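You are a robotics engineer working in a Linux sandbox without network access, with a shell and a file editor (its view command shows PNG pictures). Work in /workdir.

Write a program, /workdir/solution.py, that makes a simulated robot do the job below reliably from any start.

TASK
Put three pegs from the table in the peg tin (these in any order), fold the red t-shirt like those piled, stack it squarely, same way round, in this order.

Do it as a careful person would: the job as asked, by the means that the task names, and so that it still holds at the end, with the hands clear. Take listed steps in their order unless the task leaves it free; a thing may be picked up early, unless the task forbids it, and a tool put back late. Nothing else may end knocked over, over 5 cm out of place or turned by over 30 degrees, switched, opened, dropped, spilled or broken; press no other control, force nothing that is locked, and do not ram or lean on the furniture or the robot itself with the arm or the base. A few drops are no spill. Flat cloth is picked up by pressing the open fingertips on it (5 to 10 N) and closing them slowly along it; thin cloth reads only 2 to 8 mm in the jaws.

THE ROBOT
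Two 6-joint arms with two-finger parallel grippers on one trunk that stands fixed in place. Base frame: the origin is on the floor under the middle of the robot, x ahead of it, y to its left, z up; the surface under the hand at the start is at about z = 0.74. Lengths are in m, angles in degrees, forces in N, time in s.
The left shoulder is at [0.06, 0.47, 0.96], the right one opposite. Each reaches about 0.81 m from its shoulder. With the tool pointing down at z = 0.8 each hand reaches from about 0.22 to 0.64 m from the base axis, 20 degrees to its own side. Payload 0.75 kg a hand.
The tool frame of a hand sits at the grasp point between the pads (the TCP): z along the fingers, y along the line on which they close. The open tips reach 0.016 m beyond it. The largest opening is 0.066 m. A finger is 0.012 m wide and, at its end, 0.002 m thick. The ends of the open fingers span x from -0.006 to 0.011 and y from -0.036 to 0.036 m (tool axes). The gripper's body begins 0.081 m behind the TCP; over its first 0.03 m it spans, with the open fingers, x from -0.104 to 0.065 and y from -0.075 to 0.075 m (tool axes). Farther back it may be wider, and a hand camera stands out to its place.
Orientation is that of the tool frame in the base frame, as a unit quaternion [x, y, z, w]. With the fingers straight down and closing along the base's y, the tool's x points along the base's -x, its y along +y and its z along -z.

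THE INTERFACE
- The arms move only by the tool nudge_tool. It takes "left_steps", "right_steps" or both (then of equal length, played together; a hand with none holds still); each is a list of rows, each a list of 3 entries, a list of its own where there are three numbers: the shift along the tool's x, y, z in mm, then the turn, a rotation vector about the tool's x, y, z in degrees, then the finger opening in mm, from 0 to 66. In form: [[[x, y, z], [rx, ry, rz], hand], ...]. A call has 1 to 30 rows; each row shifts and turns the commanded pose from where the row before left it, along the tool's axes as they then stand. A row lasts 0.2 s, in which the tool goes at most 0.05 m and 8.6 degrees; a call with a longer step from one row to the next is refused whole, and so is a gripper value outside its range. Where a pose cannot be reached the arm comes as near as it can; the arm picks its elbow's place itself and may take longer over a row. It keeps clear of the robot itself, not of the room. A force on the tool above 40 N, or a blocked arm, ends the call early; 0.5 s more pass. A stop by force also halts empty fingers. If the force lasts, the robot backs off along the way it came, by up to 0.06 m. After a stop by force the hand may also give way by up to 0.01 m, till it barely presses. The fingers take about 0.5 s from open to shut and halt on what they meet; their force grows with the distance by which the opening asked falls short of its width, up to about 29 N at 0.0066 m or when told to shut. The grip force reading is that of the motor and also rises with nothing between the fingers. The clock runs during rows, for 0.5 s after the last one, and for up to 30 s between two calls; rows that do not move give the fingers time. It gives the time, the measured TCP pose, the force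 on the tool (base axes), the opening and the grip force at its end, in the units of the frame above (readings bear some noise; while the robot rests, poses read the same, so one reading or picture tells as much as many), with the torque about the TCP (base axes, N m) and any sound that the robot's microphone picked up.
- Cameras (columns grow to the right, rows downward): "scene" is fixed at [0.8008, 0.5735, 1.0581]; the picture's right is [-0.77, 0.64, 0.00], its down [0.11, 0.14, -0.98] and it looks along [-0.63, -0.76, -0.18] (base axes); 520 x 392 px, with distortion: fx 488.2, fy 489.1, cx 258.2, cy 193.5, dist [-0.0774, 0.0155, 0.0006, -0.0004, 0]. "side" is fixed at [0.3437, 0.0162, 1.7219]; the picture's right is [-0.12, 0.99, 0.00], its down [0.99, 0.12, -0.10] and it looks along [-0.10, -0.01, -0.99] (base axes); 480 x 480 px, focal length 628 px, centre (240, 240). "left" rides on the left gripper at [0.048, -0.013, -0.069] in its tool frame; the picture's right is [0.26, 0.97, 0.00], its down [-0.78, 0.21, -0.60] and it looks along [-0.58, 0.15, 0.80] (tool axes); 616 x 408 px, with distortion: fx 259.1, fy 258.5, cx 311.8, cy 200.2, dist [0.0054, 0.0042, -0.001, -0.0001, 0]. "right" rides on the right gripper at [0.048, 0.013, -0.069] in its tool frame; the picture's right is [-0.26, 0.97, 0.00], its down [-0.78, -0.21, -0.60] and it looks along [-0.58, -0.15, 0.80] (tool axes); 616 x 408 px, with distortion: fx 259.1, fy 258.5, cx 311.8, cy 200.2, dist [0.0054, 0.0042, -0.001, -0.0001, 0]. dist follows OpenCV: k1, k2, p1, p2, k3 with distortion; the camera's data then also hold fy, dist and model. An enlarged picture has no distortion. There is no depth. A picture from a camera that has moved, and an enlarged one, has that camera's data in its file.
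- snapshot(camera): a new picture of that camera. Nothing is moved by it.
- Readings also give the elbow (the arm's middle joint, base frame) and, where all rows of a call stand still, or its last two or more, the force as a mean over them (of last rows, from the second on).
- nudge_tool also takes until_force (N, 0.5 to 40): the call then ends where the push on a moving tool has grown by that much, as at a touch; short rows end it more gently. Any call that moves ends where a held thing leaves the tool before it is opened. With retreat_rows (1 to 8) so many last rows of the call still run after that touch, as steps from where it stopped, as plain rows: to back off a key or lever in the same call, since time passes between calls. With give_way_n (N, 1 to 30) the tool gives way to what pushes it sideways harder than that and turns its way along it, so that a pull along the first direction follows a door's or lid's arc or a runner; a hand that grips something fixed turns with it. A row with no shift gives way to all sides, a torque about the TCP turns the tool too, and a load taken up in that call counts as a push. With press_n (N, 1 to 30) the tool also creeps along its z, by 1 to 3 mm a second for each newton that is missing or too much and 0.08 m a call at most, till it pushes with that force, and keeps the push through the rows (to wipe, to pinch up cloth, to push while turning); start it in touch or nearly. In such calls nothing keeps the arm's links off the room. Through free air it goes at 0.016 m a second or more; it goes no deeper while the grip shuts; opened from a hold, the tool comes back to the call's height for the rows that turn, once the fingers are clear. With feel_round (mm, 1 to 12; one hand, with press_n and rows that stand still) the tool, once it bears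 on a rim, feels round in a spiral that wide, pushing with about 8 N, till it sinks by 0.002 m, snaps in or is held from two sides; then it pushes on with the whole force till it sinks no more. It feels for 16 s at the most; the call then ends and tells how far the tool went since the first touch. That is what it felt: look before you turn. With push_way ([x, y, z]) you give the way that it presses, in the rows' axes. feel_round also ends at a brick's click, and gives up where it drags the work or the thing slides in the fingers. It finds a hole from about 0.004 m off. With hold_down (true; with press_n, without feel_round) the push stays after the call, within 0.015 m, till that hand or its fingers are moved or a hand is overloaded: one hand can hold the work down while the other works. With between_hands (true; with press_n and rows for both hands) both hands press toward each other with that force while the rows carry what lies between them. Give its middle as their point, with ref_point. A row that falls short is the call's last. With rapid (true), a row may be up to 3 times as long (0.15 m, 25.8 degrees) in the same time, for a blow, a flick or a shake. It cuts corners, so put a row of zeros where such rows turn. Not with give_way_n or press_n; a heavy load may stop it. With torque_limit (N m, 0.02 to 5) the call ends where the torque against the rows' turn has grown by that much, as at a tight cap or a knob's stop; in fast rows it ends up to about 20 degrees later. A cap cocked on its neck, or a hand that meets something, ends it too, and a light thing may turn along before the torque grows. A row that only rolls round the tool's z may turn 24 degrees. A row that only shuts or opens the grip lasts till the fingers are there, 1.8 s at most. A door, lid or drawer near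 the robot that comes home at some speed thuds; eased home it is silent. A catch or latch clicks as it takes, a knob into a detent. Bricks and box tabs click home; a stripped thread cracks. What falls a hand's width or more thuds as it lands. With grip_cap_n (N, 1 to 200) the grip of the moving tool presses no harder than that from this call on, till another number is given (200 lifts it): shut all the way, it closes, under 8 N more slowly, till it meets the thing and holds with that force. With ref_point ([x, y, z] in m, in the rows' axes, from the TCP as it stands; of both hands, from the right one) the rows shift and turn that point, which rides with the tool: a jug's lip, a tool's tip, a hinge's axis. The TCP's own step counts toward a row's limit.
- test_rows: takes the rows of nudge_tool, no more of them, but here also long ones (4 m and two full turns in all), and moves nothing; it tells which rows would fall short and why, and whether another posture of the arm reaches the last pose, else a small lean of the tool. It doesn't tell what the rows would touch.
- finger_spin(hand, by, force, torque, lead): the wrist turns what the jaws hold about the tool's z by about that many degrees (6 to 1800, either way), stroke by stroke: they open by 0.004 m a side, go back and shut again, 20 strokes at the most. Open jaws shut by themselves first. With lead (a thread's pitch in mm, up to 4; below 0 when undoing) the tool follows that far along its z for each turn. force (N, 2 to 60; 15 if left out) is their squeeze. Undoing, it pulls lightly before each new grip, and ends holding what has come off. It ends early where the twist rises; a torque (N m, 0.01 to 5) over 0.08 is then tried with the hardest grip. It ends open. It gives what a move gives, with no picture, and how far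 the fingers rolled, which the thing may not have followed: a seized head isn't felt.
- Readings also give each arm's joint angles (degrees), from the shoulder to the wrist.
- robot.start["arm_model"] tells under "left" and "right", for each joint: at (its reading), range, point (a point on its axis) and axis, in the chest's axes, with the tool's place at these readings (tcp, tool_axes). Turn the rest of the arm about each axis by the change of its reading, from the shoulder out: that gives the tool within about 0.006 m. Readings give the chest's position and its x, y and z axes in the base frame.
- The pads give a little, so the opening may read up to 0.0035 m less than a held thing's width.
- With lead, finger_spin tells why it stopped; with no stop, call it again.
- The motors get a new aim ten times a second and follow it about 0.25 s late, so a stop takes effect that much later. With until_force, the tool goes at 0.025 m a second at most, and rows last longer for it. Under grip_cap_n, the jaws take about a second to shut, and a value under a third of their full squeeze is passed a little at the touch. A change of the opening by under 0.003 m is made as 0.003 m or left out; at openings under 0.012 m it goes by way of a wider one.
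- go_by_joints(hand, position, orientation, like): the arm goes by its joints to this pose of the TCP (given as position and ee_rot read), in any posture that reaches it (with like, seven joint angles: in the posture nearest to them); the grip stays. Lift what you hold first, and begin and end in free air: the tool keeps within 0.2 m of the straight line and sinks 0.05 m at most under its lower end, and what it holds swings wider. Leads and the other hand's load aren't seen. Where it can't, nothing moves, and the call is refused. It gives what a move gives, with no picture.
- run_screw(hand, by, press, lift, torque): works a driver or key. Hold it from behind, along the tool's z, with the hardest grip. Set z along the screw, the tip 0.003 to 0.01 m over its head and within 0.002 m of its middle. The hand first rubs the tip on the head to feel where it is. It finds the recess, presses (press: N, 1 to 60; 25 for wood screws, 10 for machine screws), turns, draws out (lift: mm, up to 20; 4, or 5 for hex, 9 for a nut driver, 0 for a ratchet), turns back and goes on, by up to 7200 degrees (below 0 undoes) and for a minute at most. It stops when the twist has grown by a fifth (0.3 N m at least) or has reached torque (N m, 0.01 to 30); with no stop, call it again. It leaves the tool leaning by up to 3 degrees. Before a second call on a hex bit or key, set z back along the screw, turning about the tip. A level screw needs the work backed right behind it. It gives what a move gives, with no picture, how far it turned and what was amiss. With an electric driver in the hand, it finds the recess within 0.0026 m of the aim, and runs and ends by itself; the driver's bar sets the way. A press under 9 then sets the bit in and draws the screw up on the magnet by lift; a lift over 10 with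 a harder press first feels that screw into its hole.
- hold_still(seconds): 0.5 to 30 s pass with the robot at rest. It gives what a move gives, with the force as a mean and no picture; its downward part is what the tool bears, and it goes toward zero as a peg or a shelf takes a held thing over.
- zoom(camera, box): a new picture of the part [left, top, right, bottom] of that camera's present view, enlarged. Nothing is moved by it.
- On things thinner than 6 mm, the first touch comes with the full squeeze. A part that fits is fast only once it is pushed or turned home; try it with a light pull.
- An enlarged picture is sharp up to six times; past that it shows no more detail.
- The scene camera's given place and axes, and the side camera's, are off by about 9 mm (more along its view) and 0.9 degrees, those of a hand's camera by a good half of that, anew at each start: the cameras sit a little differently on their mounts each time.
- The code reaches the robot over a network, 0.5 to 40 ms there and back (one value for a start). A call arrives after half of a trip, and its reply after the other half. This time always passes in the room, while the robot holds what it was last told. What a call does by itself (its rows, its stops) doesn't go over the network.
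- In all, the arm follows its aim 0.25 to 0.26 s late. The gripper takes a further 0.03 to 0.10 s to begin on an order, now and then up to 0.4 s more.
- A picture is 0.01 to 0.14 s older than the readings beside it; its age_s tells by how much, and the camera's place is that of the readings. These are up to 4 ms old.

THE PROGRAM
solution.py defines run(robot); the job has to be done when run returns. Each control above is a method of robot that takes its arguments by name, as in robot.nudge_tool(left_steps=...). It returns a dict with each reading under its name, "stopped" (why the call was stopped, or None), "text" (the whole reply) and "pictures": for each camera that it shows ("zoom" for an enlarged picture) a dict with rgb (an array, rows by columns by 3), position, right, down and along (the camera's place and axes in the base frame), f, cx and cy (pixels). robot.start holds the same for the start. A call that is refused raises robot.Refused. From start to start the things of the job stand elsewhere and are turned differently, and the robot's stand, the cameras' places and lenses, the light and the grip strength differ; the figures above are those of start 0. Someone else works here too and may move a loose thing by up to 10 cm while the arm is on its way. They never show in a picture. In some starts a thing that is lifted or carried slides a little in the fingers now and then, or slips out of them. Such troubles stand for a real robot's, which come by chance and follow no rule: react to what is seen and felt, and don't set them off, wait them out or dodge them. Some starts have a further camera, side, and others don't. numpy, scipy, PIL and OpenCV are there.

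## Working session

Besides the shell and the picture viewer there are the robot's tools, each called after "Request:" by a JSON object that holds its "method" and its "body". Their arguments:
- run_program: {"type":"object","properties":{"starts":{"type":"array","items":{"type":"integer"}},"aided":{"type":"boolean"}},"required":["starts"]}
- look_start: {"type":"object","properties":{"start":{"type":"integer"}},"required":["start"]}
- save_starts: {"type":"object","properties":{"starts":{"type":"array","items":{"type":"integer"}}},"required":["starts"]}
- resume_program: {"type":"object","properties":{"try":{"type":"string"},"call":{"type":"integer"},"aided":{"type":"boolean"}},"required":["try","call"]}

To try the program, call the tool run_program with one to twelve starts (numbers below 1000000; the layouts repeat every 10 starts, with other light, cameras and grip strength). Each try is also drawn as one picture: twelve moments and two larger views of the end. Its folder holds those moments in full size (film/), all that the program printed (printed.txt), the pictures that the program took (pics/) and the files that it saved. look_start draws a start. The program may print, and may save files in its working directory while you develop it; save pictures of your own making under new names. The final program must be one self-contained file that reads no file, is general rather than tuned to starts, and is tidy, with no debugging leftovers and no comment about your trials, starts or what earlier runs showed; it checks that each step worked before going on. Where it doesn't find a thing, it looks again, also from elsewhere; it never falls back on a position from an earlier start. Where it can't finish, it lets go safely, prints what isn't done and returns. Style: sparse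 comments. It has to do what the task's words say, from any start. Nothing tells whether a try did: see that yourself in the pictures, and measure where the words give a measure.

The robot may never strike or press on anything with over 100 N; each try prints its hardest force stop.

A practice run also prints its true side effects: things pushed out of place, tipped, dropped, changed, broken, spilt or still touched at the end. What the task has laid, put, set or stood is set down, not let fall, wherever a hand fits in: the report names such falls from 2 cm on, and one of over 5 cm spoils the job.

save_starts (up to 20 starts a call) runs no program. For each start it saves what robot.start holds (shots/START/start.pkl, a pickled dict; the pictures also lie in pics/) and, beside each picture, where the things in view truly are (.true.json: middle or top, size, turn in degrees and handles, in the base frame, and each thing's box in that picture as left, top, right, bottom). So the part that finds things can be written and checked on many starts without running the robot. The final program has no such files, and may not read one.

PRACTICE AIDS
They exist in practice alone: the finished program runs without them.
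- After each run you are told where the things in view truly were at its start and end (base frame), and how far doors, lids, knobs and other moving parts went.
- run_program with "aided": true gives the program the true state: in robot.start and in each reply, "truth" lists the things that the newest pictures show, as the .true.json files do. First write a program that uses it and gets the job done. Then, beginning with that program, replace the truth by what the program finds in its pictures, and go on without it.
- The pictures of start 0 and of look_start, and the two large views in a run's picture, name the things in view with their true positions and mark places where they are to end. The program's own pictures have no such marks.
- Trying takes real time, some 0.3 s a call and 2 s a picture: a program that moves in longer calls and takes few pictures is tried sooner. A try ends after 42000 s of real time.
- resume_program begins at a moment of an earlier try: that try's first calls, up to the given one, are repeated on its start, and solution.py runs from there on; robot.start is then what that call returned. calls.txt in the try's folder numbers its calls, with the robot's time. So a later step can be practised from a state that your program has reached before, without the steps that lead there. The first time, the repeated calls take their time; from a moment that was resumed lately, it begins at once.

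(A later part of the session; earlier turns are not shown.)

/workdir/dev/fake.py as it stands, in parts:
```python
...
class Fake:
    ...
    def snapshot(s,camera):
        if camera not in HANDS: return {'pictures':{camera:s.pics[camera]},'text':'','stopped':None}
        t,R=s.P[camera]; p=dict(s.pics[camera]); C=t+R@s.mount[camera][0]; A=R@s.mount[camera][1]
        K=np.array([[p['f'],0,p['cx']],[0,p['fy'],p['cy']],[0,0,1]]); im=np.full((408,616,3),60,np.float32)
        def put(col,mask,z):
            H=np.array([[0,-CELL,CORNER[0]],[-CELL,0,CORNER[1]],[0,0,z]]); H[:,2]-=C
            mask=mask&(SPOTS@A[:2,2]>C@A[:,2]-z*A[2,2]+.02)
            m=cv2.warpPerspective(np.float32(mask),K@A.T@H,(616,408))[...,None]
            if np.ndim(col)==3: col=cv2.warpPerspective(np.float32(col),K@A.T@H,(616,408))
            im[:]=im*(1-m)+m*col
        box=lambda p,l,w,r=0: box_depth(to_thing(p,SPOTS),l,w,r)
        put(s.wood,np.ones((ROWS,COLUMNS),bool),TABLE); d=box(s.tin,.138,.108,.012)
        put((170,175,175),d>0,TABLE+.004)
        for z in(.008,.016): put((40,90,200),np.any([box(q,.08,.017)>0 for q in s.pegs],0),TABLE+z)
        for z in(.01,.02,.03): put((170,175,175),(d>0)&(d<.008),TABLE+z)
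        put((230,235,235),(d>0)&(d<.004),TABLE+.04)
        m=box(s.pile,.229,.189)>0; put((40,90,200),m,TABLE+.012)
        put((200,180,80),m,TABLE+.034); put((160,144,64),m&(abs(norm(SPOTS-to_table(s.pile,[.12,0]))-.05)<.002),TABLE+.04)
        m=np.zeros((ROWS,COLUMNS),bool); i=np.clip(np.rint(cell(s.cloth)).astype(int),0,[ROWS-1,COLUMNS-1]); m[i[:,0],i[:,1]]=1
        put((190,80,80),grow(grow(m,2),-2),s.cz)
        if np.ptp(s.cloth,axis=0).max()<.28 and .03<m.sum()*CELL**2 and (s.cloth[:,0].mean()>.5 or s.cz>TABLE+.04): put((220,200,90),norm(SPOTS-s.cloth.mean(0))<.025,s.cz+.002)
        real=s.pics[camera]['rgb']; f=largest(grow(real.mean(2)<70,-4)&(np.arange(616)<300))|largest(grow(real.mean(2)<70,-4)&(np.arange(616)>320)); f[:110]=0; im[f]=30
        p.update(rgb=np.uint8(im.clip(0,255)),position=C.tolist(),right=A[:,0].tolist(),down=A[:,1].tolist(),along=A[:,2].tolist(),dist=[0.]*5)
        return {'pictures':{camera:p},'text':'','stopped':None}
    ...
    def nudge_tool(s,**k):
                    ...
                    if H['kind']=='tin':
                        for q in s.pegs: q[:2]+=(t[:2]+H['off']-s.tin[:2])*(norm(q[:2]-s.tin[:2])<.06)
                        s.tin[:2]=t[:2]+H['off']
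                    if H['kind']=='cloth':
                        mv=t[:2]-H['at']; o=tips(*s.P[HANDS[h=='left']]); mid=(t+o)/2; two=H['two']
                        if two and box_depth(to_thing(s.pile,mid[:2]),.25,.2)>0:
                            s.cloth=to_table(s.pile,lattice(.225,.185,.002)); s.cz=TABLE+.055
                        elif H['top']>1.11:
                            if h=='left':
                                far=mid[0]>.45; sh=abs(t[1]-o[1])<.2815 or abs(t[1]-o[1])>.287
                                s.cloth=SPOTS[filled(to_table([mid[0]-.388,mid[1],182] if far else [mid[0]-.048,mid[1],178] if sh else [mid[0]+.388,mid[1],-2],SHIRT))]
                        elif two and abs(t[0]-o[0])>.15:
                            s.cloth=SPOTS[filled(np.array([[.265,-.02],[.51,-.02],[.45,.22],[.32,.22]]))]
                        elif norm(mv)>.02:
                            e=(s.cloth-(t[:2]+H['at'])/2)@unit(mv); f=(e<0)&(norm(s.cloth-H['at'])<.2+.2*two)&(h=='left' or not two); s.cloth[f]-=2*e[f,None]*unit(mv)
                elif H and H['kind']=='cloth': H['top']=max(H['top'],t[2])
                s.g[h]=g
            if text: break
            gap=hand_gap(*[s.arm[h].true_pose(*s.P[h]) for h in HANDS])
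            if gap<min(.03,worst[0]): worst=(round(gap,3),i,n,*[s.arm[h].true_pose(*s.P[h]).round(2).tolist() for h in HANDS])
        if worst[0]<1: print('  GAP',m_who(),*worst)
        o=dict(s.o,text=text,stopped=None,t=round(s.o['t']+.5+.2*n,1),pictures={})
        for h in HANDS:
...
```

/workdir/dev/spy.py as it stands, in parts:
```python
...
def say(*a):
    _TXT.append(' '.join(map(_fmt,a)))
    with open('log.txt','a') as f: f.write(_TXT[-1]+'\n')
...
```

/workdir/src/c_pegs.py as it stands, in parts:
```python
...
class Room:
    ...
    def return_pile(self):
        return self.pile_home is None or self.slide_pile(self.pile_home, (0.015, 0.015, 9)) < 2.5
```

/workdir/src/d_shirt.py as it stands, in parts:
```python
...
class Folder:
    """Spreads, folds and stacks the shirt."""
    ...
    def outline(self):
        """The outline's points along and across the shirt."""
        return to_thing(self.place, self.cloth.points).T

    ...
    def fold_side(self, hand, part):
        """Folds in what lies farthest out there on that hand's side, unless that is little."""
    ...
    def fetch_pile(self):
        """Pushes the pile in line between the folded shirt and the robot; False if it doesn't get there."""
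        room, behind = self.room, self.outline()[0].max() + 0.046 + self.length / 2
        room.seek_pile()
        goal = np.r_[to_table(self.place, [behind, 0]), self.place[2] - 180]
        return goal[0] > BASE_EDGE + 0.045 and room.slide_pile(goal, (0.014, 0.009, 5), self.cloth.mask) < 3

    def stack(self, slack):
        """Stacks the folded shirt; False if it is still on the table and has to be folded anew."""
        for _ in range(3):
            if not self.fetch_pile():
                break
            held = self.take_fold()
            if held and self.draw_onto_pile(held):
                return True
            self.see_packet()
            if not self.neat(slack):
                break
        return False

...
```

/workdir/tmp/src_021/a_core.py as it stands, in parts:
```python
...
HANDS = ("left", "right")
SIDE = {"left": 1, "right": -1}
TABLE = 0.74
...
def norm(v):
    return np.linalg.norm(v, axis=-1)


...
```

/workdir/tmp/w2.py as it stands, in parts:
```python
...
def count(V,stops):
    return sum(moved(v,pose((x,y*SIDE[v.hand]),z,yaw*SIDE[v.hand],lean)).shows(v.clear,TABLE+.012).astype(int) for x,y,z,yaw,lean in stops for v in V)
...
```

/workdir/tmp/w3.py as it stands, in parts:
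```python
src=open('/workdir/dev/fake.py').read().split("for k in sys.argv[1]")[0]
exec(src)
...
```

```bash
cd /workdir && python - <<'E'
def sub(f,a,b):
    s=open(f).read(); assert s.count(a)==1,(f,a,s.count(a)); open(f,'w').write(s.replace(a,b))
d='src/d_shirt.py'
sub(d,'''            if not self.fetch_pile():
                break
''','''            if not self.fetch_pile():
                self.room.return_pile()
                continue
''')
f='dev/fake.py'
sub(f,"(s.cloth[:,0].mean()>.5 or s.cz>TABLE+.04)","(s.cloth[:,0].mean()>.5 or s.cz>TABLE+.04 or getattr(s,'sun',0))")
sub(f,"""                        elif norm(mv)>.02:
""","""                        elif two and mv[0]<-.1 and np.ptp(s.cloth,axis=0).max()<.3:
                            if h=='left': s.cloth=s.cloth+mv; s.sun=1
                        elif norm(mv)>.02:
""")
sub(f,"""                            if h=='left':
                                far=""","""                            if h=='left':
                                s.sun=0; far=""")
E
cat dev/build.sh; cat dev/ids.py | head -20; cat dev/exp18.py
```

```text
#!/bin/sh
# usage: dev/build.sh dev/expN.py
cd /workdir; cat src/[a-y]_*.py dev/ids.py dev/spy.py $1 > solution.py; python -m pyflakes solution.py 2>/dev/null; python -c "import ast;ast.parse(open('solution.py').read())"
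IDS={0.8008: 0, 1.2731: 1, 1.221: 2, 0.8521: 3, 1.1736: 4, 0.7854: 5, 0.6925: 6, 0.9332: 7, 1.0234: 8, 1.1689: 9, 1.0603: 10, 1.5006: 11, 1.2394: 12, 0.9826: 13, 1.0272: 14, 1.3301: 15, 1.1309: 16, 0.6559: 17, 1.083: 18, 0.8615: 19, 0.6858: 20, 1.2409: 21, 1.2165: 22, 0.9083: 23, 1.235: 24, 0.9652: 25, 0.5314: 26, 1.0117: 27, 1.0739: 28, 1.5391: 29, 1.0499: 30, 1.1229: 31, 1.1837: 32, 0.8258: 33, 1.1676: 34, 0.9365: 35, 0.6017: 36, 1.0359: 37, 0.285: 38, 1.2058: 39, -0.274: 40, 0.9788: 41, 1.1314: 42, 0.6609: 43, 1.2199: 44, 0.9409: 45, 0.7749: 46, 1.3277: 47, 1.3094: 48, 0.6704: 49, 0.8591: 50, 0.9818: 51, 1.4586: 52, 0.9783: 53, 1.216: 54, 0.8877: 55, 0.7: 56, 0.7863: 57, 1.0547: 58, 1.1801: 59}
def variant(S):
    L,R=('left',),('right',)
    V={42:[['hang<lay<spread_by_shoulders',1,.85,R]],
       43:[['hang<lay<lay_away',1,.7,L]],
       45:[['lay_over<fold_side',1,.5,L],['lay_over<fold_over',1,.35,R]],
       48:[['draw_onto_pile',1,.55,L]],
       49:[['hang<lay<lay_away',1,.8,L+R]],
       50:[['lay_over<fold_over',1,.62,L]],
       51:[['place_peg',1,.5,R],['lower<lay<lay_away',1,.45,R]]}.get(S,[])
    FAULTS.extend(V); say('VARIANT',S,V)
    if S==44:
        swap=Folder.swap_hands
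        def once(self,held,yaw):
            Folder.swap_hands=swap
            return held
        Folder.swap_hands=once
    stop={42:1,43:1,44:1,49:1,51:1,48:2,50:2}.get(S)
    if stop:
        fold=Folder.fold; count=[0]
        def fold2(self,slack):
            count[0]+=1
            if count[0]>=stop: say('SPREAD OK'); print('spread ok; stopped there'); raise _Late()
            return fold(self,slack)
        Folder.fold=fold2
```

```bash
cd /workdir && cat > dev/exp22.py <<'E'
def peek(tag,cams=()): pass
CLOSE=(); LIMIT=8600
def variant(S):
    say('VARIANT',S)
    if S in (40,41,42,43):
        neat=Folder.neat
        def once(self,slack):
            Folder.neat=neat; neat(self,slack); return False
        Folder.neat=once
        sh=Folder.shoulders; at2={42:.05,43:.075}.get(S,.062)
        Folder.shoulders=lambda self,at: sh(self,at2 if at==.062 else at)
    if S in (44,45):
        te=Folder.take_end; h='right' if S==44 else 'left'
        def once(self,spots,toe,margin,firm):
            Folder.take_end=te; spots[h]=(np.percentile(self.outline()[0],99.7)-.02,-SIDE[h]*.06)
            return te(self,spots,toe,margin,(.0013,)*3)
        Folder.take_end=once
    if S==46:
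        fold=Folder.fold
        def once(self,slack):
            Folder.fold=fold
            for hand in HANDS:
                for part in ('sleeve','hem'): self.fold_side(hand,part)
            return False
        Folder.fold=once
    if S==47: FAULTS.append(['lay_over<fold_over',1,.72,('right',)])
E
bash dev/build.sh dev/exp22.py; (timeout 550 python dev/fake.py 40,42,46 > tmp/fk1.txt 2>&1 &); timeout 550 python dev/fake.py 43,44,48; sleep 20; cat tmp/fk1.txt
```

```text
Done.
43 sim 509.5 real 66 cloth [-0.113 -0.093] [0.113 0.093] pegs in 3
Done.
44 sim 377.9 real 54 cloth [-0.113 -0.093] [0.113 0.093] pegs in 3
Done.
48 sim 344.3 real 51 cloth [-0.113 -0.093] [0.113 0.093] pegs in 3
```

```bash
cd /workdir && sleep 15; cat tmp/fk1.txt; grep -A2 -E "unfold" runs/fake43/log.txt | cut -c1-220 | grep -v '^--' | head -60
```

```text
Done.
40 sim 501.4 real 63 cloth [-0.113 -0.093] [0.113 0.093] pegs in 3
Done.
42 sim 517.3 real 68 cloth [-0.113 -0.093] [0.113 0.093] pegs in 3
Done.
46 sim 477.7 real 64 cloth [-0.113 -0.093] [0.113 0.093] pegs in 3
#216 take<take_end<take_fold<unfold rows 16 t 237.9 real 41  
     l [0.491, 0.064, 0.804] [-92.0, -1.0, -30.0] e [0.0, -0.0, 0.0] F [-0.7, 0.6, 0.4] w 42.0 
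     r [0.489, -0.067, 0.801] [-92.0, 0.0, 9.0] e [0.0, 0.0, 0.0] F [-0.7, -0.4, 0.5] w 42.0
TAKE take_end<take_fold<unfold<work ({left:([0.486, 0.064] [0.999, -0.035]), right:([0.484, -0.067] [0.999, -0.035])} 0.026 0.042 20 {left:-91.996, right:-91.996} 0.06 (0.002 0.002 0.002)) -> {left:[0.508, 0.063, 0.744, 
#219 unfold<work<<module> rows 9 t 243.6 real 41  
     l [0.295, 0.07, 0.774] [-92.0, -1.0, -30.0] e [0.0, -0.0, 0.0] F [-0.7, 0.6, 0.4] w 3.0 
     r [0.293, -0.06, 0.771] [-92.0, 0.0, 9.0] e [0.0, -0.0, 0.0] F [-0.7, -0.4, 0.5] w 3.0
#220 put_down<unfold<work<<module> rows 1 t 244.3 real 41  
     l [0.295, 0.07, 0.763] [-92.0, -1.0, -30.0] e [0.0, -0.0, 0.0] F [-0.7, 0.6, 0.4] w 3.0 
     r [0.293, -0.06, 0.758] [-92.0, 0.0, 9.0] e [0.0, -0.0, 0.0] F [-0.7, -0.4, 0.5] w 3.0
#221 let_go<put_down<unfold<work rows 6 t 246.0 real 41  
     l [0.281, 0.071, 0.848] [-92.0, -1.0, -30.0] e [0.0, 0.0, 0.0] F [-0.7, 0.6, 0.4] w 22.0 
     r [0.279, -0.059, 0.843] [-92.0, 0.0, 9.0] e [0.0, -0.0, 0.0] F [-0.7, -0.4, 0.5] w 22.0
#222 see<unfold<work<<module> rows 13 t 249.1 real 41  
     l [0.27, 0.146, 1.07] [0.0, -8.0, -0.0] e [0.0, 0.0, 0.0] F [-0.7, 0.6, 0.4] w 66.0 
     r [0.27, -0.134, 1.07] [-0.0, -8.0, 0.0] e [0.0, -0.0, 0.0] F [-0.7, -0.4, 0.5] w 66.0
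#225 see<unfold<work<<module> rows 4 t 250.4 real 41  
     l [0.4, 0.146, 1.04] [0.0, -8.0, -0.0] e [-0.0, 0.0, 0.0] F [-0.7, 0.6, 0.4] w 66.0 
     r [0.4, -0.134, 1.04] [-0.0, -8.0, 0.0] e [0.0, 0.0, 0.0] F [-0.7, -0.4, 0.5] w 66.0
#228 see<unfold<work<<module> rows 6 t 252.1 real 42  
     l [0.36, 0.166, 1.02] [-45.0, -6.0, 6.0] e [-0.0, 0.0, 0.0] F [-0.7, 0.6, 0.4] w 66.0 
     r [0.36, -0.154, 1.02] [45.0, -6.0, -6.0] e [0.0, -0.0, 0.0] F [-0.7, -0.4, 0.5] w 66.0
SEE 11.unfold  place [0.236, 0.006, 178.004] pile [0.42, -0.394, -4.963]
#231 take<spread_by_shoulders<unfold<work rows 10 t 254.6 real 42  
     l [0.522, 0.065, 0.779] [-92.0, -1.0, -30.0] e [0.0, -0.0, 0.0] F [-0.7, 0.6, 0.4] w 32.0 
     r [0.507, -0.069, 0.779] [78.0, 6.0, 29.0] e [0.0, 0.0, 0.0] F [-0.7, -0.4, 0.5] w 32.0
#232 pinch<take<spread_by_shoulders<unfold rows 5 t 256.1 real 42  
     l [0.522, 0.065, 0.735] [-92.0, -1.0, -30.0] e [0.0, -0.0, 5.0] F [-0.7, 0.6, 0.4] w 32.0 
     r [0.507, -0.069, 0.735] [78.0, 6.0, 29.0] e [-0.0, -0.0, 5.0] F [-0.7, -0.4, 0.5] w 32.0
#233 pinch<take<spread_by_shoulders<unfold rows 6 t 257.8 real 42  
     l [0.51, 0.066, 0.739] [-92.0, -1.0, -30.0] e [0.0, -0.0, 1.0] F [-0.7, 0.6, 0.4] w 3.0 
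     r [0.494, -0.066, 0.739] [78.0, 6.0, 29.0] e [-0.0, -0.0, 1.0] F [-0.7, -0.4, 0.5] w 3.0
TAKE spread_by_shoulders<unfold<work<<module> ({left:([0.524, 0.071] [-0.951, -0.309]), right:([0.508, -0.072] [-0.927, 0.375])} 0.018 0.032 40) -> {left:[0.51, 0.066, 0.744, -91.996, -1.045, -29.982], right:[0.494, -0.0
#234 hang<lay<spread_by_shoulders<unfold rows 18 t 261.9 real 43  
     l [0.646, 0.074, 1.154] [-70.0, 53.0, -36.0] e [0.0, 0.0, 0.0] F [-0.7, 0.6, 0.4] w 3.0 
     r [0.646, -0.062, 1.154] [70.0, 54.0, 38.0] e [0.0, -0.0, 0.0] F [-0.7, -0.4, 0.5] w 3.0
#235 lower<lay<spread_by_shoulders<unfold rows 15 t 265.4 real 43  
     l [0.246, 0.074, 0.765] [-70.0, -5.0, -32.0] e [0.0, 0.0, 0.0] F [-0.7, 0.6, 0.4] w 3.0 
     r [0.246, -0.062, 0.765] [70.0, -5.0, 32.0] e [0.0, 0.0, 0.0] F [-0.7, -0.4, 0.5] w 3.0
```

```bash
cd /workdir && rm -rf tmp/src_022 && cp -r src tmp/src_022 && bash dev/build.sh dev/exp22.py
```

```text
(no output)
```

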